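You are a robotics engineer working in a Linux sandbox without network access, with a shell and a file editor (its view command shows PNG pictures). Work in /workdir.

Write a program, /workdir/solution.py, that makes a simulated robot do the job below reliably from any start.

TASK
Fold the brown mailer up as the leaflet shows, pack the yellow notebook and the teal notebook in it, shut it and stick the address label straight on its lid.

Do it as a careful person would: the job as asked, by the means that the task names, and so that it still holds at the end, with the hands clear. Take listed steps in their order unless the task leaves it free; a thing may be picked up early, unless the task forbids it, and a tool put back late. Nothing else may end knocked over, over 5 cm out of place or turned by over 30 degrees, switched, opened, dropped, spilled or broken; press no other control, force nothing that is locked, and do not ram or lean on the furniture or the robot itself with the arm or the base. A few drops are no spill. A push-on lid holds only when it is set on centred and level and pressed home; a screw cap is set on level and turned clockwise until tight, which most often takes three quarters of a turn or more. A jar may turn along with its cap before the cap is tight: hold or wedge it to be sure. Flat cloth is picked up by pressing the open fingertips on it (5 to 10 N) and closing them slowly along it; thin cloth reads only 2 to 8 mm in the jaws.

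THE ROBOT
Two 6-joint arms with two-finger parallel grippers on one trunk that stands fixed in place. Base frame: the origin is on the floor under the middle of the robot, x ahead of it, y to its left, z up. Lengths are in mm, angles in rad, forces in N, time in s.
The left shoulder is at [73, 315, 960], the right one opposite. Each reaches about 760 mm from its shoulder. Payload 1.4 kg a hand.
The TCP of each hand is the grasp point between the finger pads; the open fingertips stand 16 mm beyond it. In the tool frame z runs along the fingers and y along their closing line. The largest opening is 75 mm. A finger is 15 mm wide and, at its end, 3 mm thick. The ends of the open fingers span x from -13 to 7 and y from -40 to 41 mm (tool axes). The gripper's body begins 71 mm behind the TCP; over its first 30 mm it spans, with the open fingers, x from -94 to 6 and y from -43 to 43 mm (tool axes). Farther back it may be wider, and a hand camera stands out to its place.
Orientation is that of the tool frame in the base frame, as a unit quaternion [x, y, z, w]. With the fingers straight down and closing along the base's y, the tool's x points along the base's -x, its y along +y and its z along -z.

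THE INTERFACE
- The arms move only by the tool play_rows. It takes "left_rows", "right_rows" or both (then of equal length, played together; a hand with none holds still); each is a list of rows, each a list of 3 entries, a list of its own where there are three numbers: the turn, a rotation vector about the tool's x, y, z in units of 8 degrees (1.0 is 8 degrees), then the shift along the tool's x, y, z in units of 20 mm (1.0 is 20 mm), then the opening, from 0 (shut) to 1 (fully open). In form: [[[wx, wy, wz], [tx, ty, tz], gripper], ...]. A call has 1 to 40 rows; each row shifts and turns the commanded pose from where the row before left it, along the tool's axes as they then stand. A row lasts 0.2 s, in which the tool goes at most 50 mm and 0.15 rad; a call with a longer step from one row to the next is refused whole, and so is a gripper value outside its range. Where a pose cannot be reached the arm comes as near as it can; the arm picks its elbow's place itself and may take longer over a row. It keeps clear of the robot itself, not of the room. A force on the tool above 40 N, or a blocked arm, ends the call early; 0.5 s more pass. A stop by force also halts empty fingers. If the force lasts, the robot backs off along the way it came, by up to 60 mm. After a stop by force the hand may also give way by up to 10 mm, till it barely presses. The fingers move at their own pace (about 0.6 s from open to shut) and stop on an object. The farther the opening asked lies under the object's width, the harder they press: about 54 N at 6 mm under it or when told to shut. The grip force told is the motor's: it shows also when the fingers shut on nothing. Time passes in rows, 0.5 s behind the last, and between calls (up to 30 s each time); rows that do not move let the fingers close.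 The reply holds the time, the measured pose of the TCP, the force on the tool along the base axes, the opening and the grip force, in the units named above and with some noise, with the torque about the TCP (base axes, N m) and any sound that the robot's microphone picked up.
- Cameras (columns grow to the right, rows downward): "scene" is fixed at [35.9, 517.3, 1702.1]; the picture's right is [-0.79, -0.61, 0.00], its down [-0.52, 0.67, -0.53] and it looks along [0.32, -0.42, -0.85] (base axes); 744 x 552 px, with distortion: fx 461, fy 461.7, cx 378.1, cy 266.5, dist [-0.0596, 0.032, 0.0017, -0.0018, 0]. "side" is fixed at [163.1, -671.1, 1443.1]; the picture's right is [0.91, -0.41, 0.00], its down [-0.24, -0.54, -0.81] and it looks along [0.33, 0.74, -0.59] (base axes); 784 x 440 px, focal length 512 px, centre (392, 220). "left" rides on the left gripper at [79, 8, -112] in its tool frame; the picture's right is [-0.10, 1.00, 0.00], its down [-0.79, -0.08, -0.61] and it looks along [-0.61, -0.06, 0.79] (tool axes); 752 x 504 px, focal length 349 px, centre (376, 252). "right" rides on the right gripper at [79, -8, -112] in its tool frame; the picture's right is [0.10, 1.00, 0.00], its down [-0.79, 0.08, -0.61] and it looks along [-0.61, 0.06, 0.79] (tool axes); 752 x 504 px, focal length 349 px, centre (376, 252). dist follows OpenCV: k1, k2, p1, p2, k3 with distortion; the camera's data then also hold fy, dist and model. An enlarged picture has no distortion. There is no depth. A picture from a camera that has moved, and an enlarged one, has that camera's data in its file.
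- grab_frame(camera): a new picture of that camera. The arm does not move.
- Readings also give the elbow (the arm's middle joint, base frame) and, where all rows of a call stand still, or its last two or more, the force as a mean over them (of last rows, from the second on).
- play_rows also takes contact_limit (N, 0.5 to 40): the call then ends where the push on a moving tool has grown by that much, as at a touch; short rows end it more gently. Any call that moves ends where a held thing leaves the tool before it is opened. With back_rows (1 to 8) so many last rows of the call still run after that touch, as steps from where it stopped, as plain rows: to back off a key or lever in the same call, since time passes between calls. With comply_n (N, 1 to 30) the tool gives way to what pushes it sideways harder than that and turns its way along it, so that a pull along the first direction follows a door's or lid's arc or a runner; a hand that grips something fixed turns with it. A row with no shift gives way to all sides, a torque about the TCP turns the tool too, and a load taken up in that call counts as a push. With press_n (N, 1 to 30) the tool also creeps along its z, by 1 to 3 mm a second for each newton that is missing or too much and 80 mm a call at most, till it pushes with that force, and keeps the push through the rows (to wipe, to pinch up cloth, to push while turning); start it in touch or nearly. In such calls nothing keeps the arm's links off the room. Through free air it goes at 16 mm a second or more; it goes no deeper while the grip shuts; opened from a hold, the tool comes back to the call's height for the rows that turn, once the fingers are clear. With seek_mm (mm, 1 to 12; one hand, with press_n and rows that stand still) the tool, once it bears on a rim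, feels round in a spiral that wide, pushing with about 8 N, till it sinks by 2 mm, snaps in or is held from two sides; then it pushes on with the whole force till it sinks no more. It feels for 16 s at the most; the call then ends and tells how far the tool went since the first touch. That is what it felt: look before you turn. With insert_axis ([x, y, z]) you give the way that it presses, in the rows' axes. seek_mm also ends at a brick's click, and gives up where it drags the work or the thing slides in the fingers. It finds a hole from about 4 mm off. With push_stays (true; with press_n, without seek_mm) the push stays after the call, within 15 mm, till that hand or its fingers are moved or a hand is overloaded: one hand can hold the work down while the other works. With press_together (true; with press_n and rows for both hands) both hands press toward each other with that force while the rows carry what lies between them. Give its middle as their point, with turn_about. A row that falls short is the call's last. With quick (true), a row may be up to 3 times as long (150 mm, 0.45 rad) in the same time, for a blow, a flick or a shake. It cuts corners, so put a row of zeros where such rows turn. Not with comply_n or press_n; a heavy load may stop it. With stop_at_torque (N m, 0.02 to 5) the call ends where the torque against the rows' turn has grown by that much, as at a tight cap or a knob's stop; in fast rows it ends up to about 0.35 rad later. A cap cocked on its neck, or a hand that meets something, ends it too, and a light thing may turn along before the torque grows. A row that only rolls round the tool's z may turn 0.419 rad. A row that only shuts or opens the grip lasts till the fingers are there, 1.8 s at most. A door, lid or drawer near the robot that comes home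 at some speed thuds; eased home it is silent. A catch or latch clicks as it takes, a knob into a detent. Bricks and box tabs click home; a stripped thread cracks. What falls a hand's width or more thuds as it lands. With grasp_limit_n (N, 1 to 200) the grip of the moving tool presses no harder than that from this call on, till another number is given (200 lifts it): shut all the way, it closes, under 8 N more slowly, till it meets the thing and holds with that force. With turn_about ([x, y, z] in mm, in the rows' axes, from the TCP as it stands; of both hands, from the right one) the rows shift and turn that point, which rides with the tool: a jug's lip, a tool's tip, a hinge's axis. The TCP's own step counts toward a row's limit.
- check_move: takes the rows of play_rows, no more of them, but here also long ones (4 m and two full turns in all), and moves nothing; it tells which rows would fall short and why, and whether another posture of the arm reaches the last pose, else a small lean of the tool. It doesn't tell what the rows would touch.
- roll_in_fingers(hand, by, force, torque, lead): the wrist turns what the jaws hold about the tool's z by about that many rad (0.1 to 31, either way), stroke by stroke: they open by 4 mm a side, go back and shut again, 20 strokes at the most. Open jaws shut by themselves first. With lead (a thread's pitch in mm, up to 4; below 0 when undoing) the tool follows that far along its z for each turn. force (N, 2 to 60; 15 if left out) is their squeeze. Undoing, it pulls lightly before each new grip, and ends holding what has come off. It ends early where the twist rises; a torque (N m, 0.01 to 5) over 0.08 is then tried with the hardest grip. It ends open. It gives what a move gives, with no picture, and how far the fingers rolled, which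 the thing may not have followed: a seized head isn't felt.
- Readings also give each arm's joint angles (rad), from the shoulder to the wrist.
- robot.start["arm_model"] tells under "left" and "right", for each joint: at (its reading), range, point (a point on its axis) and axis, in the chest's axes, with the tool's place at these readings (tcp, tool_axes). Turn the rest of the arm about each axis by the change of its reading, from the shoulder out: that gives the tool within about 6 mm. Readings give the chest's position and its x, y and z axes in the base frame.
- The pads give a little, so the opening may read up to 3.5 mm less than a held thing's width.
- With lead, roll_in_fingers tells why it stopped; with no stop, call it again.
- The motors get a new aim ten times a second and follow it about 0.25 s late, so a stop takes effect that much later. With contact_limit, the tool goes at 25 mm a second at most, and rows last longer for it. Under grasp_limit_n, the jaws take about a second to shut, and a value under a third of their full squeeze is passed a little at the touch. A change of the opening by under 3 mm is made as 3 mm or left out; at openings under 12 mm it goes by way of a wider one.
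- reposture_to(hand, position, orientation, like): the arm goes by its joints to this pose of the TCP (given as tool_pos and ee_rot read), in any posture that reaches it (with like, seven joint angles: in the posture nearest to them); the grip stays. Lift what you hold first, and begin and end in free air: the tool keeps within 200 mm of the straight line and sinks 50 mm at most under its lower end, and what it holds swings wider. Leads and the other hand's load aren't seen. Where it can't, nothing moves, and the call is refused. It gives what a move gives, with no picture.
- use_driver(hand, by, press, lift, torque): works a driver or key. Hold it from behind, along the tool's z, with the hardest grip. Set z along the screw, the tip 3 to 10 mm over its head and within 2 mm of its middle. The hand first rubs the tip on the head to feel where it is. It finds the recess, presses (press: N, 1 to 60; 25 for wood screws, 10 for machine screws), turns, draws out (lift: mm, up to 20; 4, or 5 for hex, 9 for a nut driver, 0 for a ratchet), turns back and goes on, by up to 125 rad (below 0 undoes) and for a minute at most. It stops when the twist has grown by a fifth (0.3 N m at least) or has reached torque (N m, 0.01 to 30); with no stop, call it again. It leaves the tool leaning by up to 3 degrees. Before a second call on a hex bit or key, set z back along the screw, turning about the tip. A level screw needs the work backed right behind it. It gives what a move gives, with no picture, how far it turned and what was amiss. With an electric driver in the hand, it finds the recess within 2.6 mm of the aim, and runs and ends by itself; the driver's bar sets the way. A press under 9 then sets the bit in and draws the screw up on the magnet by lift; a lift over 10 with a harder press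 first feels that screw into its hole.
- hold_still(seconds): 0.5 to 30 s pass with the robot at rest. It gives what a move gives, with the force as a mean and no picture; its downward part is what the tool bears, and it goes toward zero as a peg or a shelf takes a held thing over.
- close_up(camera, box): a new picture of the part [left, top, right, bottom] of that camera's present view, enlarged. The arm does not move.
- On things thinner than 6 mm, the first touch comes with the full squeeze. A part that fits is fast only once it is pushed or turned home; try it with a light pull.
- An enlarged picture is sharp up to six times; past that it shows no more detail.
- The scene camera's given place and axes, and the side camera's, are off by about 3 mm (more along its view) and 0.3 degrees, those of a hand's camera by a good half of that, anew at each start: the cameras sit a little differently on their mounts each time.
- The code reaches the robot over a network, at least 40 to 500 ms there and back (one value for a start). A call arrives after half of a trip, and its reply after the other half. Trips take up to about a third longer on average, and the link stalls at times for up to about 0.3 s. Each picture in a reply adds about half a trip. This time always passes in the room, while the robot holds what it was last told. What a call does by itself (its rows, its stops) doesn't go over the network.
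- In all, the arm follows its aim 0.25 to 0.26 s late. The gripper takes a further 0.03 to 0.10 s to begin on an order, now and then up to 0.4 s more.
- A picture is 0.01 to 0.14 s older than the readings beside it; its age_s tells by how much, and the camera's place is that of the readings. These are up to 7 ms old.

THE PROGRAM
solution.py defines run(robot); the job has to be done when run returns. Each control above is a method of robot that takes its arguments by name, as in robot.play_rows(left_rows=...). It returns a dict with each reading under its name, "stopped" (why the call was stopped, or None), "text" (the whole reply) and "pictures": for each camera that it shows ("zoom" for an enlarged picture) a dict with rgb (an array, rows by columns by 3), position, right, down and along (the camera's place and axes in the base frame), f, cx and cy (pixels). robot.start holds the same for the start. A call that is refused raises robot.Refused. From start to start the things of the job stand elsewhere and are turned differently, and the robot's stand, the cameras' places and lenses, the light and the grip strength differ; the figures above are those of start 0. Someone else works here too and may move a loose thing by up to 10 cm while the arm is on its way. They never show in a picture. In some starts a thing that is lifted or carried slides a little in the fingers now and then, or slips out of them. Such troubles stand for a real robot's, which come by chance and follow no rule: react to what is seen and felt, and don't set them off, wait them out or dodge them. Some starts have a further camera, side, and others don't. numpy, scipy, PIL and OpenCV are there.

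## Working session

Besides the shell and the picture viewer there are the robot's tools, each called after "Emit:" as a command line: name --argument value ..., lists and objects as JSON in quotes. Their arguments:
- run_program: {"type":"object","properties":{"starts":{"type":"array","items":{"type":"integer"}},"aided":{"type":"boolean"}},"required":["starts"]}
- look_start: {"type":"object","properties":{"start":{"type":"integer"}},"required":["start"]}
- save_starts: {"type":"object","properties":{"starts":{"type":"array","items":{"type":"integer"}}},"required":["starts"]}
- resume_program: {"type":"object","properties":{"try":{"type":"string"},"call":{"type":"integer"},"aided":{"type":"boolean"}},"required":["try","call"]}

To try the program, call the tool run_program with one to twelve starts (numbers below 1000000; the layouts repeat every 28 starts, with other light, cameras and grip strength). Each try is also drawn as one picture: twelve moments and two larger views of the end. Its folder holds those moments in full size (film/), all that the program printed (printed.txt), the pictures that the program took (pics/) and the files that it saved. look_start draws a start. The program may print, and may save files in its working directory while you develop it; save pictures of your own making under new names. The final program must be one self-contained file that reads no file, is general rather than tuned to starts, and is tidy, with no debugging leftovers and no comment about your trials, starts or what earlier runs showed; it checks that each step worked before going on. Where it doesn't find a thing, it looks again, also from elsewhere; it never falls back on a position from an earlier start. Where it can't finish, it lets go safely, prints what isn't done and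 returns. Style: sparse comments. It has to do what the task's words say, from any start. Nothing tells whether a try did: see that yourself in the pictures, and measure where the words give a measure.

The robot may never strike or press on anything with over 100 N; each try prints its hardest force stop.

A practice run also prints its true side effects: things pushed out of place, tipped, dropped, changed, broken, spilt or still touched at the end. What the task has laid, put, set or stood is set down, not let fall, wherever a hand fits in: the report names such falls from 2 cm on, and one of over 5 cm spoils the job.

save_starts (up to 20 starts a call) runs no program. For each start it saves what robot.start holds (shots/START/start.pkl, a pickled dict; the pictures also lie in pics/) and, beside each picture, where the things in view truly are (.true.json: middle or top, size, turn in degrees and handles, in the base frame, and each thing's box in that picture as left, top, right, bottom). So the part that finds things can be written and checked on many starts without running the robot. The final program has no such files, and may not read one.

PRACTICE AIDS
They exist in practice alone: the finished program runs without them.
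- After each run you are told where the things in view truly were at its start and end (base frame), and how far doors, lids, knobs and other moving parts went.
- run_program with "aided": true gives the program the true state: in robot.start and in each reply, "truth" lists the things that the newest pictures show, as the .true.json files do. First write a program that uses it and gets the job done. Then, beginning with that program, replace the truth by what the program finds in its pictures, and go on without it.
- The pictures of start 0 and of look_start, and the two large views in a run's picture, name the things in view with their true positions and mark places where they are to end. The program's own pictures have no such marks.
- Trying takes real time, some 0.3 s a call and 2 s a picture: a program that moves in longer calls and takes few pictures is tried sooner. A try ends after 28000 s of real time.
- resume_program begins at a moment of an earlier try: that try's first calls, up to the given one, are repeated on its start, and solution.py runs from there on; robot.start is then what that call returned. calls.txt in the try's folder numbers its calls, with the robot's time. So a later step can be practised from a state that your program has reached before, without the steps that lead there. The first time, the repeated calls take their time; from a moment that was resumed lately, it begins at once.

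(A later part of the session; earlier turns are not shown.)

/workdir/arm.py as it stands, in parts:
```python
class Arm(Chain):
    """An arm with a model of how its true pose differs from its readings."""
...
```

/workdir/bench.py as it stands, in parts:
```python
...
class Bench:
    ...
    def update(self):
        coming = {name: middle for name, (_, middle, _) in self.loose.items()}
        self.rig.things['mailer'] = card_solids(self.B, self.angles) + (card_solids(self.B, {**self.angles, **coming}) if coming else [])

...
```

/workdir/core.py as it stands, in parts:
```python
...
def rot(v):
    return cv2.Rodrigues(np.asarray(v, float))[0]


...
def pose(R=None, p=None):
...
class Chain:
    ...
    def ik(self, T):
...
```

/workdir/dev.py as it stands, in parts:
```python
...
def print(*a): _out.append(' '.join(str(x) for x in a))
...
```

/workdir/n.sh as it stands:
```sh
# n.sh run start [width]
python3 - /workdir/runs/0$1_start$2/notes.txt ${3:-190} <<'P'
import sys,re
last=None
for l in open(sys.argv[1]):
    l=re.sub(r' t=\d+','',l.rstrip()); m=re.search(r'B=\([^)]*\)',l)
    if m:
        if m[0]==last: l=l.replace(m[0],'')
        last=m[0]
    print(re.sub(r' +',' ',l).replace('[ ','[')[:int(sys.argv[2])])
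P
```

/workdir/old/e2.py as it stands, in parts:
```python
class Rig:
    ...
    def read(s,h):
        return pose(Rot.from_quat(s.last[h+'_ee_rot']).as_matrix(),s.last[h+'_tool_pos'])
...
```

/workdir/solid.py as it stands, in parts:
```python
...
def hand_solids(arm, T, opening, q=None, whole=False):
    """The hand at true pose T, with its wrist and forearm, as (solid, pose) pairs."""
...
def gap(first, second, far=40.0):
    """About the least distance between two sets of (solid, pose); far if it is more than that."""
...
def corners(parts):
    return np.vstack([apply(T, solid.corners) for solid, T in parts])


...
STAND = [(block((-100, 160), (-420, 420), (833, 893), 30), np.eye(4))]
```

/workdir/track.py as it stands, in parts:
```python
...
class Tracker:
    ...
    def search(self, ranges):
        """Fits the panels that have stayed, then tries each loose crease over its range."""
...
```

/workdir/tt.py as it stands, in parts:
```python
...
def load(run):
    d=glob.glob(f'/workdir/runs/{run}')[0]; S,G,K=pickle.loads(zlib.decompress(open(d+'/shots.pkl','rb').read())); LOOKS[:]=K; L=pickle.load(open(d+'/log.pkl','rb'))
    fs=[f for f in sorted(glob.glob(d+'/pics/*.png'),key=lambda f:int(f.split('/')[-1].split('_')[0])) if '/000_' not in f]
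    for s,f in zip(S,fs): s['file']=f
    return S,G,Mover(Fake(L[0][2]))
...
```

View /workdir/runs/066_start27/film.png

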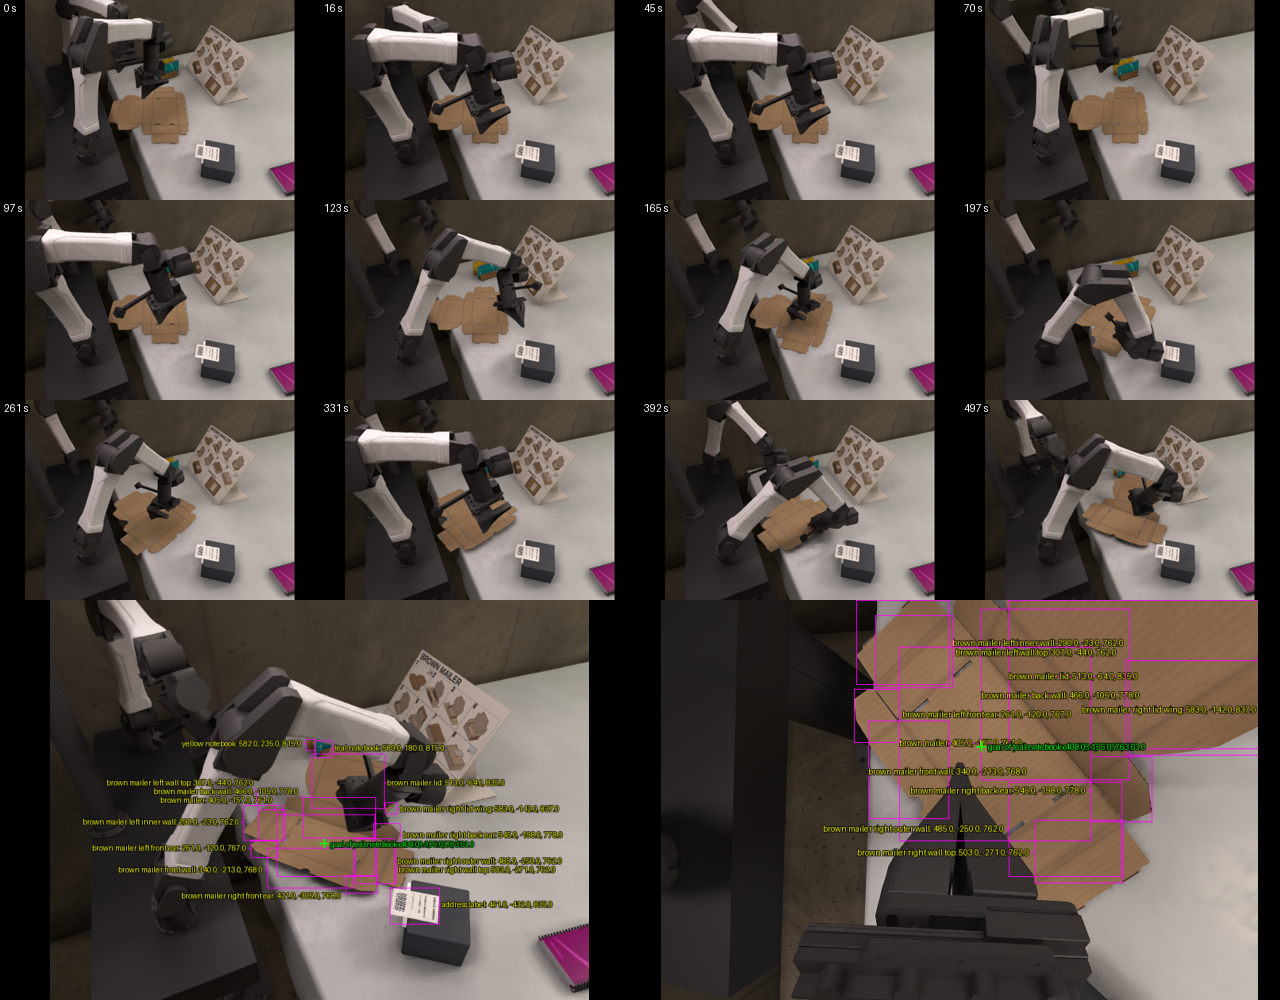

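```bash
cd /workdir; for d in runs/063_start{0,1,12,13,18,19,21,26} runs/066_start{13,20,0,12,21}; do [ -f $d/notes.txt ] || continue; echo "## $d"; sed -n '/== fold the back wall/,/== fold the front/p' $d/notes.txt | grep -E "^sweep (105|1[3-9])|^over|^look" | sed -n '/sweep 105/,$p' | sed -E 's/ +/ /g; s/B=\([^)]*\)//; s/\|r.*\|/|/' | cut -c1-130 | head -7; done
```

```text
## runs/063_start0
## runs/063_start1
sweep 105 lag -1 rho 137/136 R 1.3 #141  lid=10 back=99
sweep 142 lag 5 rho 31/36 R 6.0 #143  bearL=-2 lid=1 back=135 bearR=-2
sweep 149 lag 10 rho 31/36 R 6.3 #144  bearL=-6 back=138 bearR=-6
sweep 151 lag 12 rho 32/36 R 7.1 #145  bearL=-10 back=139 bearR=-10
sweep 152 lag 9 rho 32/36 R 7.9 #146  bearL=-12 back=141 bearR=-12
sweep 154 lag 12 rho 33/36 R 8.6 #147  bearL=-16 back=142 bearR=-16
sweep 154 lag 11 rho 33/36 R 9.5 #148  bearL=-19 bearR=-19
## runs/063_start12
## runs/063_start13
sweep 105 lag 7 rho 145/136 R 2.4 #521  
sweep 105 lag 7 rho 146/136 R 2.4 #522  
sweep 105 lag 7 rho 146/136 R 2.4 #523  
sweep 105 lag 7 rho 146/136 R 2.4 #524  
sweep 142 lag 86 rho 11/36 R 6.0 #526  back=5
over #533  |l e=[11.3 5.8 5.2] F=[-0.4 -0.9 -3. ] w=0 |r e=[-6.8 -4.1 -6.9] F=[ 0.3 2.4 -21.7] w=0
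look q=0.03 n=355 risi unsure err: x-1.3 y+72.7 yaw+76.2 back+59.9 lid+32.4 tuck+15.9 bearR-9.8 outerR+18.1 topR+18.3 innerR+26.3 
## runs/063_start21
## runs/066_start13
sweep 105 lag -2 rho 149/136 R 1.2 #173  tuck=2 lid=10 back=100
sweep 142 lag 3 rho 34/36 R 6.0 #175  bearR=-2 lid=1 back=136 bearL=-2
sweep 151 lag 11 rho 34/36 R 6.2 #176  bearR=-6 back=138 bearL=-6
sweep 152 lag 11 rho 34/36 R 7.0 #177  bearR=-9 back=139 bearL=-9
sweep 153 lag 11 rho 34/36 R 7.8 #178  bearR=-12 back=140 bearL=-12
sweep 154 lag 11 rho 35/36 R 8.6 #179  bearR=-16 back=142 bearL=-16
sweep 155 lag 11 rho 36/36 R 9.4 #180  bearR=-18 bearL=-18
## runs/066_start20
sweep 105 lag -0 rho 136/136 R 1.2 #128  lid=10 back=99
sweep 142 lag 7 rho 25/36 R 6.0 #130  bearL=-2 lid=1 back=136
sweep 147 lag 12 rho 27/36 R 6.5 #131  bearL=-4 back=137
sweep 147 lag 11 rho 26/36 R 7.4 #132  bearL=-6 back=138
sweep 148 lag 11 rho 27/36 R 8.1 #133  bearL=-8 back=139
sweep 149 lag 11 rho 27/36 R 8.9 #134  bearL=-10 back=140
sweep 150 lag 11 rho 26/36 R 9.7 #135  bearL=-13 back=141
## runs/066_start0
sweep 105 lag -0 rho 134/136 R 1.3 #140  back=99 lid=10
sweep 142 lag 4 rho 35/36 R 6.0 #142  bearR=-4 back=136 bearL=-4 lid=1
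sweep 150 lag 11 rho 36/36 R 6.3 #143  bearR=-8 back=139 bearL=-8
sweep 151 lag 11 rho 37/36 R 7.1 #144  bearR=-11 back=140 bearL=-11
sweep 152 lag 12 rho 38/36 R 7.9 #145  bearR=-14 back=142 bearL=-14
sweep 152 lag 12 rho 38/36 R 8.7 #146  bearR=-17 bearL=-17
sweep 153 lag 10 rho 38/36 R 9.5 #147  bearR=-19 back=143 bearL=-19
## runs/066_start12
sweep 105 lag 1 rho 135/136 R 1.2 #145  back=97 lid=10
sweep 142 lag 4 rho 33/36 R 6.0 #147  bearL=-3 back=136 lid=1
sweep 150 lag 10 rho 33/36 R 6.3 #148  bearL=-7 back=138
sweep 151 lag 10 rho 34/36 R 7.1 #149  bearL=-11 back=140
sweep 153 lag 10 rho 33/36 R 7.8 #150  bearL=-15 back=142
sweep 154 lag 11 rho 34/36 R 8.6 #151  bearL=-17
sweep 155 lag 12 rho 35/36 R 9.4 #152  bearL=-20 back=143
## runs/066_start21
sweep 105 lag 0 rho 137/136 R 1.4 #289  back=98 lid=10
sweep 142 lag 7 rho 27/36 R 6.0 #291  back=135 bearR=-1 lid=1
sweep 147 lag 12 rho 27/36 R 6.5 #292  back=136 bearR=-3
sweep 147 lag 12 rho 28/36 R 7.4 #293  back=137 bearR=-5
sweep 148 lag 10 rho 27/36 R 8.2 #294  back=138 bearR=-7
sweep 150 lag 12 rho 28/36 R 8.9 #295  back=140 bearR=-10
sweep 150 lag 11 rho 27/36 R 9.8 #296  back=141 bearR=-13
```

```bash
cd /workdir; bash n.sh 66 21 140 | sed -n '/== lift the front/,/== fold a side wall 1/p' | grep -v "resync\|^glance\|^look q=0.[89]. n=[0-9]* [a-z]* err:[^O]*$" | head -120
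```

```text
== lift the front wall 0 #67 real=117 cpu=13
settle [340.2 -14.5 -104.3] 18121 -> [400 90 170] 24 17
dragged 1.0 to [339.9 97.4 -148.9] #71 B=(330.5,54.7,-115.6) |l e=[7.9 -6.1 0.5] F=[-3. -3.2 -11.5] w=74
settle [329.9 54. -115.5] 11209 -> [400 90 170] 20 19
dragged 3.0 to [398.8 99. 163.9] #80 B=(375.5,85.4,-142.1) |l e=[4.3 -3.1 0.2] F=[3.1 -2.7 -10.4] w=74
settle [373.4 84.8 -142.2] 6414 -> [400 90 170] 17 21
dragged 2.0 to [406.6 91.3 158.1] #88 B=(395.5,91.7,-163.8) |l e=[2.7 -3.1 0.5] F=[4.4 -0.4 -11.3] w=75
settle [394.7 91.4 -163.5] 344 -> [400 90 170] 15 23
dragged 2.0 to [401.3 89.6 163.4] #96 B=(397.9,94.7,-176.5) |l e=[2.5 -1.8 0.9] F=[4.3 1.1 -11. ] w=75
settle [397.4 93.8 -176.4] 225 -> [400 90 170] 12 25
dragged 1.0 to [400.6 89. 166.6] #103 B=(397.9,93.2,176.1) |l e=[2.7 -2.2 0.4] F=[3.9 1.8 -10.7] w=75
settle [398. 92.8 176.3] 77 -> [400 90 170] 12 27
dragged 1.0 to [400.5 89.3 168.4] #110 B=(398.5,92.5,172.0) |l e=[3.8 -1.9 0.2] F=[3.6 2.3 -10.3] w=75
settle [398.5 92. 172.3] 52 -> [400 90 170] 11 29
dragged 0.0 to [400.4 89.5 169.4] #117 B=(399.5,90.5,172.0) |l e=[2.1 2. -0.2] F=[-2.4 3.7 -10.1] w=75
settle [400.7 90.9 172. ] 45 -> [400 90 170] 11 31
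dragged 0.0 to [399.8 89.8 169.5] #124 B=(399.5,90.5,172.0) |l e=[2.8 1. 0.1] F=[3.2 2.8 -10.8] w=75
settle [399.1 90.5 172. ] 47 -> [400 90 170] 11 33
dragged 0.0 to [400.2 89.9 169.5] #131 B=(399.5,90.1,172.0) |l e=[2.3 1.2 -0.1] F=[-2.2 3.5 -9.5] w=75
settle [399.8 89.5 172. ] 44 -> [400 90 170] 11 35
dragged 0.0 to [400.1 90.1 169.5] #138 B=(399.8,90.7,171.7) |l e=[6.2 -3.8 -0.2] F=[2.7 -2.8 -9.7] w=75
settle [398.8 91.2 171.8] 44 -> [400 90 170] 11 37
dragged 0.0 to [400.3 89.7 169.5] #145 B=(400.9,89.6,171.3) |l e=[2. 1.5 -0.3] F=[-2.8 3.3 -9.6] w=75
settle [400.9 88.9 171.5] 37 -> [400 90 170] 11 39
dragged 0.0 to [399.8 90.3 169.6] #152 B=(400.1,90.7,171.1) |l e=[5.3 -3.8 0.3] F=[3.8 -2.1 -9. ] w=75
settle [399.8 91.3 171.2] 30 -> [400 90 170] 11 41
fit left [50. 28.] 20.0
pried 8.1 #160 B=(400.1,93.1,170.9) front=39 |l e=[2.3 0.2 -2.4] F=[-0.8 1.9 -19.3] w=57
== fold the back wall 0 #166 real=434 cpu=29
settle [400.1 90.7 171.4] 33 -> [400 90 170] 11 12
dragged 0.0 to [400. 89.8 169.7] #170 |l e=[3.5 0.8 0.1] F=[2.3 3.6 -10.4] w=75
settle [400.3 90. 171.4] 33 -> [400 90 170] 11 14
dragged 0.0 to [399.9 90. 169.7] #177 B=(399.7,90.7,171.1) |l e=[6. -1.3 0.2] F=[3.8 0.4 -10.5] w=75
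settle [397.9 90.3 171.3] 38 -> [400 90 170] 11 16
dragged 0.0 to [400.5 89.9 169.7] #184 B=(401.1,90.1,170.9) |l e=[0.6 -1.9 -0.5] F=[-4.2 0.1 -9. ] w=75
settle [401.1 90.1 171.1] 32 -> [400 90 170] 11 18
dragged 0.0 to [399.7 90. 169.7] #191 |l e=[5.6 -0.1 0.1] F=[4.1 0.7 -10.5] w=75
settle [401.1 90.4 171.1] 32 -> [400 90 170] 11 20
dragged 0.0 to [399.7 89.9 169.7] #198 |l e=[4.5 0. 0.2] F=[3.8 1.7 -10.4] w=75
settle [401.4 90.5 171.1] 32 -> [400 90 170] 11 22
dragged 0.0 to [399.7 89.9 169.7] #205 B=(401.1,90.1,170.9) |l e=[4.5 0.1 0.1] F=[3.9 1.7 -10.6] w=75
settle [401.1 89.9 171.2] 33 -> [400 90 170] 11 24
dragged 0.0 to [399.7 90. 169.7] #212 |l e=[5. -0.7 0.1] F=[3.9 0.4 -10. ] w=75
settle [401.1 89.5 171.1] 32 -> [400 90 170] 11 26
dragged 0.0 to [399.7 90.1 169.7] #219 B=(400.9,90.1,170.8) |l e=[4.5 -0.6 0.3] F=[3.7 -0.8 -9.8] w=74
settle [401.4 90.2 171.1] 32 -> [400 90 170] 11 28
dragged 0.0 to [399.7 89.9 169.7] #226 |l e=[4.6 -0.2 -0. ] F=[3.8 1.1 -9.9] w=75
settle [400.6 89.7 171.1] 32 -> [400 90 170] 11 30
dragged 0.0 to [399.8 90.1 169.7] #233 B=(400.8,90.3,170.9) |l e=[5.2 -0.4 0.4] F=[3.7 -0.7 -10.4] w=75
settle [399.1 89.6 171.1] 30 -> [400 90 170] 11 32
dragged 0.0 to [400.2 90.1 169.7] #240 |l e=[1. -1.3 -0.3] F=[-2.7 -3.3 -10.4] w=75
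settle [400.9 90.3 171.1] 32 -> [400 90 170] 11 34
dragged 0.0 to [399.8 89.9 169.7] #247 B=(400.8,90.3,170.9) |l e=[4.1 -0.1 0. ] F=[3.9 1.4 -10.7] w=75
settle [400.8 90.5 171.1] 32 -> [400 90 170] 11 36
fit left [-16.8 -33.3 97.5 51.4 7.6] 16.7
pried #260 B=(400.8,90.3,170.9) back=5 lid=6 |r e=[1.8 -4.3 0.6] F=[-0.4 -6. 0.3] w=75
pried #264 back=-0 lid=0 tuck=1 |r e=[-5.5 -19.4 3.3] F=[0.2 -0.2 -0.1] w=75
pried #273 back=5 lid=6 |r e=[0.6 -3.8 0.7] F=[-0.3 -5.8 0.5] w=75
pried #277 back=25 lid=15 tuck=3 |r e=[1.9 -4.5 1.5] F=[-0.3 -3.4 -1.8] w=75
under #284 |r e=[0.9 3.3 -0.1] F=[-0.3 -0.4 0.5] w=0 |l e=[2.4 -2.2 -4.9] F=[0. 0.9 -21.7] w=0
sweep 28 lag 0 rho 203/200 R 1.3 #285 B=(400.9,90.3,170.8) back=21 lid=9
sweep 48 lag 0 rho 198/196 R 1.3 #286 back=37 lid=14 tuck=3
sweep 67 lag -0 rho 190/188 R 1.5 #287 back=57
sweep 87 lag -0 rho 171/167 R 1.4 #288 back=79 lid=11 tuck=2
sweep 105 lag 0 rho 137/136 R 1.4 #289 back=98 lid=10
sweep 142 lag 7 rho 27/36 R 6.0 #291 back=135 bearR=-1 lid=1
sweep 147 lag 12 rho 27/36 R 6.5 #292 back=136 bearR=-3
sweep 147 lag 12 rho 28/36 R 7.4 #293 back=137 bearR=-5
sweep 148 lag 10 rho 27/36 R 8.2 #294 back=138 bearR=-7
sweep 150 lag 12 rho 28/36 R 8.9 #295 back=140 bearR=-10
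sweep 150 lag 11 rho 27/36 R 9.8 #296 back=141 bearR=-13
sweep 151 lag 10 rho 27/36 R 10.6 #297 back=142 bearR=-16
over #298 B=(400.9,90.5,170.8) bearL=-19 bearR=-19 |r e=[0.5 10.7 -3.5] F=[0.3 -7.5 -10.5] w=0 |l e=[2.4 -2.4 -5.2] F=[-0. 1. -21.5] w=0
== fold the front wall 0 #306 real=771 cpu=46
settle [400.1 91.6 171. ] 29 -> [400 90 170] 11 14
dragged 0.0 to [400. 89.6 169.8] #310 B=(400.9,90.1,170.8) |l e=[2.8 0. 0.2] F=[-1.5 4. -9.5] w=75
settle [401.2 89.7 170.9] 29 -> [400 90 170] 11 16
dragged 0.0 to [399.7 90.1 169.8] #317 B=(400.9,90.1,170.8) |l e=[4.9 -0.5 0.2] F=[3.9 -0.3 -10.9] w=75
settle [401.2 89.8 170.9] 30 -> [400 90 170] 11 18
dragged 0.0 to [399.7 90.1 169.8] #324 B=(400.9,90.1,170.8) |l e=[5.7 -1.2 -0.1] F=[3.9 -0.1 -10.2] w=74
settle [399.8 90.3 170.8] 26 -> [400 90 170] 11 20
dragged 0.0 to [400. 89.9 169.8] #331 B=(400.9,89.7,170.6) |l e=[0. 0.5 0. ] F=[-3.6 2.3 -9.9] w=75
settle [400.8 89.9 170.7] 28 -> [400 90 170] 11 22
dragged 0.0 to [399.8 90. 169.8] #338 B=(400.9,89.7,170.6) |l e=[4.3 -0.3 0.4] F=[3.9 0.5 -10.3] w=75
settle [400.8 90.2 170.7] 27 -> [400 90 170] 11 24
dragged 0.0 to [399.8 90. 169.8] #345 B=(400.9,89.7,170.6) |l e=[4.6 -0.1 0.1] F=[3.4 2.3 -10. ] w=74
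settle [400.4 90.6 170.7] 27 -> [400 90 170] 11 26
dragged 0.0 to [399.9 89.9 169.8] #352 B=(400.9,89.7,170.6) |l e=[2.8 2.3 0.1] F=[0.3 4.3 -11. ] w=75
settle [400.8 89.1 170.8] 28 -> [400 90 170] 11 28
dragged 0.0 to [399.8 90.2 169.8] #359 B=(400.9,89.7,170.6) |l e=[3.7 -1.5 0.5] F=[2.7 -2.7 -11.4] w=75
settle [400.6 89.9 170.7] 27 -> [400 90 170] 11 30
dragged 0.0 to [399.9 90. 169.8] #366 B=(400.9,89.9,170.6) |l e=[4.9 0.3 0.3] F=[3.9 -0.3 -11.7] w=75
settle [401.7 91.8 170.8] 29 -> [400 90 170] 11 32
dragged 0.0 to [399.6 89.6 169.8] #373 B=(400.9,89.9,170.6) |l e=[2. -0.4 -0.2] F=[1.9 4. -10.8] w=75
settle [401. 90.9 170.7] 27 -> [400 90 170] 11 34
dragged 0.0 to [399.7 89.8 169.8] #380 B=(400.9,89.7,170.6) |l e=[2.3 1.1 0.1] F=[1.9 4. -11.4] w=75
settle [398.8 90.8 170.6] 14 -> None 4 36
fit right [50.3 10.6 193. 34.6 29.5] 19.7
 [387] right hand o .. ed as far as the arm can: row 12 (row 12: the arm would meet the robot's body; short by 17.0 mm and 0.052 rad)
touch #390 |l e=[3.6 1.9 -0.1] F=[-0.2 3.9 -2. ] w=0 |r e=[5.5 2.3 -2.1] F=[-0.9 -4.9 -27.6] w=0
sweep 30 lag -8 rho 37/43 R 5.0 #391 B=(402.1,84.7,167.6) front=34
sweep 55 lag 7 rho 36/40 R 4.3 #392 B=(402.1,83.7,166.9) front=44
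sweep 64 lag 2 rho 36/39 R 4.8 #393 B=(402.5,83.5,166.7) front=54
sweep 78 lag 4 rho 36/38 R 5.0 #394 B=(402.5,82.7,166.3) front=62
sweep 90 lag 5 rho 37/37 R 5.3 #395 B=(402.7,82.7,166.2) front=69
sweep 101 lag 4 rho 35/37 R 5.6 #396 B=(402.5,79.7,164.4) front=74 back=82
sweep 114 lag 10 rho 32/36 R 5.9 #397 B=(402.8,77.7,163.2)
sweep 120 lag 9 rho 27/36 R 6.6 #398 B=(402.5,76.7,162.7)
sweep 126 lag 9 rho 24/36 R 7.3 #399 B=(402.3,75.1,161.8)
sweep 134 lag 14 rho 25/36 R 7.9 #400 
sweep 136 lag 3 rho 21/36 R 8.9 #401 B=(401.9,74.3,161.2) front=76
sweep 148 lag -29 rho 16/36 R 9.2 #402 B=(401.9,74.1,161.2) front=78
sweep 155 lag -22 rho 17/36 R 7.1 #403 
over #404 |l e=[5.3 -14.1 -14.6] F=[0.1 4.3 -3.1] w=0 |r e=[5.3 3.7 -2.5] F=[-0.3 -5. -26.3] w=0
== fold the front wall 1 #411 real=1005 cpu=65
settle [401.3 75.8 160.7] 13 -> None 3 2
fit right [63.5 -2.4 193.8 25.2 -15.6] 20.0
touch #417 |l e=[2.9 -0.2 -2.6] F=[-0. 1. 0.1] w=0 |r e=[3.4 6.7 -1.8] F=[0.2 -5. -26.8] w=0
sweep 60 lag -15 rho 32/37 R 5.0 #418 front=75
sweep 91 lag 4 rho 33/37 R 3.9 #419 B=(401.9,70.3,157.3) back=82
```

```bash
cd /workdir; bash n.sh 66 12 175 | sed -n '/== fold a side wall 0/,/== fold a side wall 2/p' | grep -v "resync\|^glance" | head -75
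```

```text
== fold a side wall 0 #191 real=454 cpu=28
settle [399.2 -98.8 19.9] 12606 -> [400 0 270] 14 2
fit left [6.8 -16.5 -3.3 20.4] 19.8
fit right [-48.6 10.4 -2.4 22. ] -35.6
gripped #196 B=(400.2,-99.3,20.2) |l e=[4.1 -22.6 52.1] F=[-1.4 0.8 -5.1] w=0
look q=0.87 n=557 lesc err: x+1.4 #202 B=(370.2,12.2,-36.6) back=72
settle [371.6 11.6 -36.4] 3088 -> [400 0 270] 8 3
fit left [0. 0. 0. 12.] 20.0
gripped #205 B=(370.5,12.4,-36.3) |l e=[22.7 -7.8 28. ] F=[-3.3 0.1 -2.1] w=0
look q=0.86 n=600 lesc err: lid+2.1 #211 B=(370.2,12.2,-36.6)
settle [370.4 11.3 -36.4] 3103 -> [400 0 270] 8 4
fit left [0. 0. 0. 12.] 20.0
gripped #214 B=(370.5,12.4,-36.3) |l e=[22.4 -7.7 29.3] F=[-3. 0.1 -3. ] w=0
look q=0.89 n=500 lesc err: #220 B=(370.6,12.3,-36.3)
settle [370.5 12.5 -36.5] 3086 -> [400 0 270] 8 5
fit left [0. 0. 0. 12.] 20.0
gripped #223 B=(370.5,12.4,-36.3) |l e=[21.5 -7.5 28.2] F=[-2.5 -0.3 -4.3] w=0
look q=0.89 n=554 lesc err: x+1.0 #229 B=(370.4,12.2,-36.5)
settle [371.5 11.4 -36.4] 3088 -> [400 0 270] 8 6
fit left [0. 0. 0. 12.] 20.0
gripped #232 B=(370.5,12.4,-36.3) |l e=[22. -7.3 27.2] F=[-2.5 -0.4 -4.1] w=0
look q=0.38 n=437 lesc err: x+6.6 y+15.5 front+17.4 back-4.5 lid-9.6 bearR-5.0 outerR+5.2 bearL-4.9 wingL+2.1 #238 B=(371.9,7.2,-32.5 z782 t19) bearL=-7 lid=-1 bearR=-7
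look q=0.25 n=465 lescle err: x+4.4 y+14.4 yaw-2.2 front-13.8 back+9.1 lid-31.6 tuck+6.8 fearR+35.0 bearR+3.4 outerR+29.7 topR-22.9 wingR-2.4 fearL-3.8 wingL+7.2 #240 B=(369.7
look q=0.28 n=627 sclele err: x+4.8 y+16.3 yaw-5.7 front-8.5 back+4.0 lid-5.7 fearR+4.7 outerR+2.4 topR+2.8 wingR-3.4 #242 
look q=0.89 n=633 lelele err: y-1.0 #244 B=(369.5,3.6,-32.7) bearL=-8
settle [368.6 2.6 -32.7] 3613 -> [400 0 270] 8 7
fit left [0. 0. 0. 12.] 20.0
gripped #247 B=(369.6,3.6,-32.6) |l e=[20.2 -7.6 26.4] F=[-2.5 0.1 -3.2] w=0
look q=0.84 n=525 lesc err: topR+6.3 innerR-3.1 #253 B=(369.7,3.5,-32.6)
settle [370.2 4.1 -32.8] 3568 -> [400 0 270] 8 8
fit left [0. 0. 0. 12.] 20.0
gripped #256 B=(370.0,4.2,-32.4) front=82 |l e=[19.6 -9.5 25.8] F=[-2.2 0.1 -4.1] w=0
look q=0.88 n=542 lesc err: y-1.0 outerL-4.4 topL+10.6 innerL-2.0 #262 B=(369.8,4.2,-32.5)
settle [369.5 3.2 -32.7] 3589 -> [400 0 270] 8 9
fit left [0. 0. 0. 12.] 20.0
gripped #265 B=(369.4,3.4,-32.6) front=78 |l e=[19.4 -8.3 24.9] F=[-2.4 0.1 -3.5] w=0
look q=0.84 n=459 lesc err: x-1.1 y-1.0 fearL-2.3 outerL-3.8 topL+10.0 innerL-2.6 #271 B=(369.5,3.3,-32.4)
settle [368.5 2.3 -32.7] 3610 -> [400 0 270] 8 10
fit left [0. 0. 0. 12.] 20.0
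gripped #274 B=(369.4,3.4,-32.6) |l e=[19.2 -7. 23.9] F=[-2.2 0.1 -4.4] w=0
look q=0.82 n=484 lesc err: y+1.4 topR+2.2 fearL+14.3 OVERRIDE #280 B=(369.5,3.6,-32.7)
settle [369.5 3.6 -32.7] 3589 -> [400 0 270] 8 11
fit left [0. 0. 0. 12.] 20.0
gripped #283 B=(370.6,5.2,-32.4) front=80 |l e=[19.2 -7.5 21.1] F=[-2.2 0.2 -3.9] w=2
look q=0.93 n=523 lesc err: x-1.1 y-2.1 #289 B=(417.2,2.1,-89.4) front=83
settle [416.1 0. -89.9] 7 -> None -3 12
fit right [153.1 29.3 210.4 0.1] 20.0
fit right [130. 22. 208. 0.3] 20.0
fit left [-63.4 -17. 42.1 27.4 319.7] 20.0
ear #296 B=(417.0,2.0,-89.5) back=78 bearR=145 |r e=[0.7 3.2 0.7] F=[-0.6 0.4 -0.1] w=0
ear #300 front=81 fearR=148 bearR=85 |r e=[0.6 -4.1 -2.5] F=[0.2 -1.1 1.4] w=0
look q=0.92 n=579 risc err: #304 B=(416.9,2.1,-89.5) fearR=86
fit right [96. 7.1 253.8] 20.0
straight #306 B=(422.0,2.6,-86.6) front=92 |r e=[-1.2 11.7 1. ] F=[-0.7 1.9 -0.2] w=0
fit right [119. 22.3 192.7] 20.0
straight #310 B=(421.8,2.4,-86.8) front=84 back=92 lid=10 |r e=[1.4 0.6 -3.9] F=[0.5 -1.5 1. ] w=0
look q=0.93 n=575 risc err: y+2.3 #314 back=86 lid=2
pried #318 B=(422.0,2.4,-86.7) outerR=5 topR=8 innerR=8 |r e=[0.3 -2. 0.3] F=[-7.4 0.6 -0.9] w=75
pried #322 B=(422.0,2.6,-86.6) outerR=26 topR=14 innerR=13 |r e=[-2. -1.6 -0.5] F=[-3.7 0.4 -1. ] w=75
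look q=0.91 n=545 risc err: innerL+2.2 #327 B=(421.9,2.6,-86.6) outerR=10 topR=1 innerR=1
under #329 B=(422.0,2.6,-86.6) |r e=[6.7 -1.4 -2.1] F=[-0.9 0. 0.7] w=0 |l e=[3.3 -2.3 -3.9] F=[-3.5 -2.7 -10. ] w=0
sweep 31 lag 2 rho 97/91 R 1.8 #330 B=(422.2,2.6,-86.6) outerR=23 topR=8 innerR=7
sweep 49 lag 0 rho 91/88 R 2.1 #331 B=(423.4,3.2,-85.7) outerR=38 topR=13 innerR=12
sweep 69 lag -4 rho 87/88 R 2.1 #332 B=(423.5,3.3,-85.6) outerR=67 bearR=86 topR=8 innerR=6
sweep 90 lag -2 rho 81/81 R 1.5 #333 B=(423.7,3.3,-85.6) fearR=89 outerR=88 bearR=89 topR=7
rolled #335 outerR=90 topR=88 innerR=12 |r e=[0.6 -2.3 -3.1] F=[-0.7 0.6 -3.2] w=52
wiped #336 B=(423.6,3.2,-85.7) front=86 outerR=89 topR=98 innerR=55 |r e=[-0.1 1.6 2.7] F=[-0.3 0.8 -2.8] w=28
tilt 0 0 #338 front=85 outerR=90 topR=68 innerR=107 |r e=[-1.4 2.4 3.6] F=[0.2 0.3 -0.7] w=12
tilt 0 -3 #339 topR=70 innerR=110 |r e=[0.2 2.8 4.5] F=[-0.5 1.8 -1.1] w=9
tilt 6 0 #340 topR=74 innerR=106 |r e=[-2.1 2.7 3.9] F=[1.1 -0.5 1.4] w=10
 [341] heard: click .. heard: click, click
tilt 12 5 #341 B=(423.8,3.4,-85.6) topR=81 innerR=100 |r e=[-2.4 1.3 1.8] F=[1.2 -1. -1.7] w=13
ridge #346 B=(423.7,3.3,-85.6) front=88 back=88 outerR=90 innerR=98 |r e=[1.2 -6.8 -4.4] F=[0.1 0.5 -14.7] w=0
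look q=0.93 n=566 lesc err: #353 B=(424.5,0.5,-85.3)
== fold a side wall 0 #354 real=823 cpu=63
```

```bash
cd /workdir; cat > /tmp/a.py <<'E'
import sys,pickle,re; sys.path.insert(0,'/workdir')
import numpy as np
for run in ['066_start12','066_start21','066_start13','066_start0','066_start20','066_start27']:
    L=pickle.load(open(f'/workdir/runs/{run}/log.pkl','rb'))
    for i,(n,k,r) in enumerate(L):
        t=r.get('text','')
        for l in t.split('\n'):
            if re.search('short|stopped|reach|instead|could not|gave way|backed',l): print(run[4:],i,len(k.get('left_rows',[])),len(k.get('right_rows',[])),l[:330])
E
python /tmp/a.py | grep -v "held thing left" | head -30; bash n.sh 66 12 175 | sed -n '/== fold the front wall 0/,/== fold a side wall 0/p' | tail -8
```

```text
start12 166 14 0 left hand out of reach, approached as far as the arm can: row 12 (row 12: the arm would meet the robot's body; short by 13.0 mm and 0.035 rad)
start21 387 0 14 right hand out of reach, approached as far as the arm can: row 12 (row 12: the arm would meet the robot's body; short by 17.0 mm and 0.052 rad)
start13 194 14 0 stopped in row 14 (left hand): the arm was blocked (hand on something outside); the commanded pose is now the measured one
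start13 208 14 0 left hand out of reach, approached as far as the arm can: row 13 (row 13: the arm would meet the robot's body; short by 11.0 mm and 0.035 rad)
sweep 146 lag 3 rho 41/36 R 5.8 #178 fearL=-2 front=135 fearR=-2
sweep 155 lag 11 rho 41/36 R 6.0 #179 fearL=-4 front=137 fearR=-4
sweep 155 lag 9 rho 41/36 R 6.8 #180 fearL=-9 front=139 fearR=-9
sweep 155 lag 8 rho 42/36 R 7.4 #181 fearL=-12 front=140 fearR=-12
sweep 155 lag 8 rho 42/36 R 8.0 #182 fearL=-13 fearR=-13
over #183 fearL=-15 front=142 fearR=-15 |r e=[1.2 2. 4.7] F=[0.2 3.1 -9.4] w=0 |l e=[-3.6 5. -3.9] F=[0.2 -5.2 -26.4] w=0
look q=0.93 n=546 risc err: x-0.9 #190 B=(400.1,-99.4,20.1) fearL=-1 front=84 fearR=-1
== fold a side wall 0 #191 real=454 cpu=28
```

```bash
cd /workdir; cat solid.py; cat > /tmp/a.py <<'E'
import sys; sys.path.insert(0,'/workdir')
from tt import *
for run,call,h in [('066_start12',166,'left'),('066_start21',387,'right'),('066_start13',194,'left'),('066_start13',208,'left'),('066_start0',162,'right'),('066_start20',150,'left'),('066_start21',414,'right')]:
    L=pickle.load(open(f'/workdir/runs/{run}/log.pkl','rb')); a=Arm(h,L[0][2]); T=a.read.copy()
    call=[i for i in range(call-3,call+4) if len(L[i][1].get(h+'_rows',[]))==14 and L[i][2][h+'_wrist_force'][2]>10 or i==call and 'out of' in L[i][2]['text']][0]
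    for i in range(1,call+1):
        n,k,r=L[i]
        for j,(w,t,g) in enumerate(k.get(h+'_rows',[])):
            T=T@pose(rot(np.radians(8)*np.array(w)),20*np.array(t))
            if i==call and j>8:
                P=hand_solids(a,T,0,whole=True)
                gs=[gap([p],STAND,99) for p in P[:17]]; go=[gap([p],P[17:20],99) for p in P[:13]]
                print(run[4:],call,j+1,T[:3,3],'stand',int(np.argmin(gs)),round(min(gs)),'own',int(np.argmin(go)),round(min(go)),'xmin',corners(P[:17])[corners(P[:17])[:,0].argmin()],np.round(a.ik(T)[0],2).tolist())
        if r.get('stopped'): a.update(r); T=a.read.copy()
    print('   force',L[call][2][h+'_wrist_force'],L[call+1][2][h+'_wrist_force'])
E
python /tmp/a.py
```

```text
class Solid:
    """A convex body: its faces, and points along its edges."""

    def __init__(self, corners, step=9.0):
        corners = np.asarray(corners, float)
        hull = ConvexHull(corners)
        self.corners = corners[hull.vertices]
        self.faces = np.unique(np.round(hull.equations, 4), axis=0)
        points = [self.corners]
        for i, (tri, near) in enumerate(zip(hull.simplices, hull.neighbors)):
            for k, j in enumerate(near):
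                if j > i and hull.equations[i, :3] @ hull.equations[j, :3] < 0.999:
                    a, b = corners[np.delete(tri, k)]
                    points.append(np.linspace(a, b, int(np.linalg.norm(b - a) / step) + 2)[1:-1])
        self.points = np.vstack(points)
        self.centre = (corners.min(0) + corners.max(0)) / 2
        self.radius = np.linalg.norm(corners - self.centre, axis=1).max()

    def distance(self, P):
        return (P @ self.faces[:, :3].T + self.faces[:, 3]).max(-1)


def block(xs, ys, zs, step=14.0):
    return Solid([(x, y, z) for x in xs for y in ys for z in zs], step)


def drum(a, b, r):
    a, b = np.array(a, float), np.array(b, float)
    u = unit(np.cross(b - a, [0.3, 0.5, 0.8]))
    v = np.cross(unit(b - a), u)
    return Solid([p + r * (u * np.cos(t) + v * np.sin(t)) for p in (a, b) for t in np.arange(10) * np.pi / 5], 25)


def _finger(s):
    cuts = [(16, -6, 3.0), (-12, -31, 6.5), (-45, -64, 20.5), (-56, -93, 23.5), (-70, -93, 23.5)]
    return [Solid([(x, s * y, z) for z, x0, t in pair for x in (x0, 6.5) for y in (0, t)], 5 + 3 * i)
            for i, pair in enumerate(zip(cuts, cuts[1:]))]


FINGERS = {s: _finger(s) for s in (1, -1)}
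PALM = [block((-94, 6.5), (-43, 43), (-92, -64)), drum((-44, 0, -92), (-44, 0, -200), 31), block((-94, -70), (-15, 15), (-111, -92))]
CAMERA = {s: [block((70, 101), (8 * s - 13, 8 * s + 13), (-139, -106)), block((-16, 72), (8 * s - 6, 8 * s + 6), (-131, -119))] for s in (1, -1)}
WRIST = [drum((280, 0, 250), (358, 0, 250), 36), drum((265, -38, 324), (265, 38, 324), 36), block((265, 345), (-32, 32), (260, 345), 25)]
FOREARM = block((10, 250), (-32, 32), (285, 358), 25)
UPPER_ARM = [block((-15, 55), (-35, 35), (0, 264), 40), drum((20, -64, 264), (20, 64, 264), 58), drum((20, -55, 0), (20, 55, 0), 60)]


def hand_solids(arm, T, opening, q=None, whole=False):
    """The hand at true pose T, with its wrist and forearm, as (solid, pose) pairs."""
    parts = [(f, T @ pose(None, [0, s * 37.5 * opening, 0])) for s in (1, -1) for f in FINGERS[s]]
    parts += [(p, T) for p in PALM + CAMERA[arm.s]]
    links = arm.links(arm.ik(T)[0] if q is None else q)
    at = pose(None, arm.base)
    parts += [(w, links[3] @ at) for w in WRIST] + [(FOREARM, links[2] @ at)]
    return parts + [(u, links[1] @ at) for u in UPPER_ARM if whole]


def gap(first, second, far=40.0):
    """About the least distance between two sets of (solid, pose); far if it is more than that."""
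    if not first or not second:
        return far
    ca, cb = (np.array([T[:3, :3] @ s.centre + T[:3, 3] for s, T in parts]) for parts in (first, second))
    apart = np.linalg.norm(ca[:, None] - cb, axis=2) - np.add.outer([s.radius for s, _ in first], [s.radius for s, _ in second])
    for k in np.argsort(apart, axis=None):
        i, j = divmod(k, len(second))
        if apart[i, j] >= far:
            break
        (a, A), (b, B) = first[i], second[j]
        D = inv(B) @ A
        far = min(far, b.distance(apply(D, a.points)).min(), a.distance(apply(inv(D), b.points)).min())
    return far


def corners(parts):
    return np.vstack([apply(T, solid.corners) for solid, T in parts])


def lowest(parts):
    return corners(parts)[:, 2].min()


CARD = {k: Solid([p + d * Z for p in v[3] for d in (-1.5, 1.5)], 6) for k, v in PANELS.items()}


def card_solids(B, angles, skip=()):
    return [(CARD[k], T) for k, T in panel_poses(B, angles).items() if k not in skip]


STAND = [(block((-100, 160), (-420, 420), (833, 893), 30), np.eye(4))]
start12 166 10 [309.8 -77.3 733.3] stand 11 10 own 0 99 xmin [ 148.7   74.6 1140.1] [1.06, 0.93, 1.5, 0.52, 1.94, 0.66]
start12 166 11 [299.8 -65.4 720.8] stand 11 12 own 0 99 xmin [ 150.6   71.  1135.3] [1.06, 0.95, 1.51, 0.54, 1.92, 0.66]
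start12 166 12 [289.6 -53.2 709.2] stand 11 13 own 0 99 xmin [ 152.6   67.6 1130.3] [1.06, 0.97, 1.52, 0.56, 1.91, 0.66]
start12 166 13 [279.2 -40.7 698.5] stand 11 15 own 0 99 xmin [147.5 -22.5 807.5] [1.06, 0.99, 1.53, 0.59, 1.89, 0.66]
start12 166 14 [268.7 -27.9 688.8] stand 11 19 own 0 99 xmin [141.8 -14.3 804. ] [1.06, 1.01, 1.55, 0.61, 1.87, 0.66]
   force [0.2, 1.3, 17.2] [-2.3, 4.2, 16.0]
start21 387 10 [308.7  51.9 730.4] stand 11 11 own 0 99 xmin [ 149.9  -79.1 1145.9] [1.05, 0.9, 1.58, 0.51, 1.97, 0.63]
start21 387 11 [299.2  42.4 719.3] stand 11 12 own 0 99 xmin [ 151.8  -75.7 1141.4] [1.05, 0.92, 1.59, 0.52, 1.95, 0.63]
start21 387 12 [289.5  32.6 708.8] stand 11 13 own 0 99 xmin [152.9  12.4 811.2] [1.05, 0.94, 1.6, 0.54, 1.93, 0.64]
start21 387 13 [279.7  22.6 699.1] stand 11 15 own 0 99 xmin [147.4   5.7 807.6] [1.05, 0.96, 1.61, 0.55, 1.91, 0.64]
start21 387 14 [269.7  12.3 690.1] stand 11 18 own 0 99 xmin [142.   -1.  804.4] [1.05, 0.98, 1.62, 0.57, 1.89, 0.64]
   force [-0.9, -0.5, 16.5] [-1.4, 0.7, 15.6]Traceback (most recent call last):
  File "/tmp/a.py", line 5, in <module>
    call=[i for i in range(call-3,call+4) if len(L[i][1].get(h+'_rows',[]))==14 and L[i][2][h+'_wrist_force'][2]>10 or i==call and 'out of' in L[i][2]['text']][0]
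         ~~~~~~~~~~~~~~~~~~~~~~~~~~~~~~~~~~~~~~~~~~~~~~~~~~~~~~~~~~~~~~~~~~~~~~~~~~~~~~~~~~~~~~~~~~~~~~~~~~~~~~~~~~~~~~~~~~~~~~~~~~~~~~~~~~~~~~~~~~~~~~~~~~~~~~^^^
IndexError: list index out of range
```

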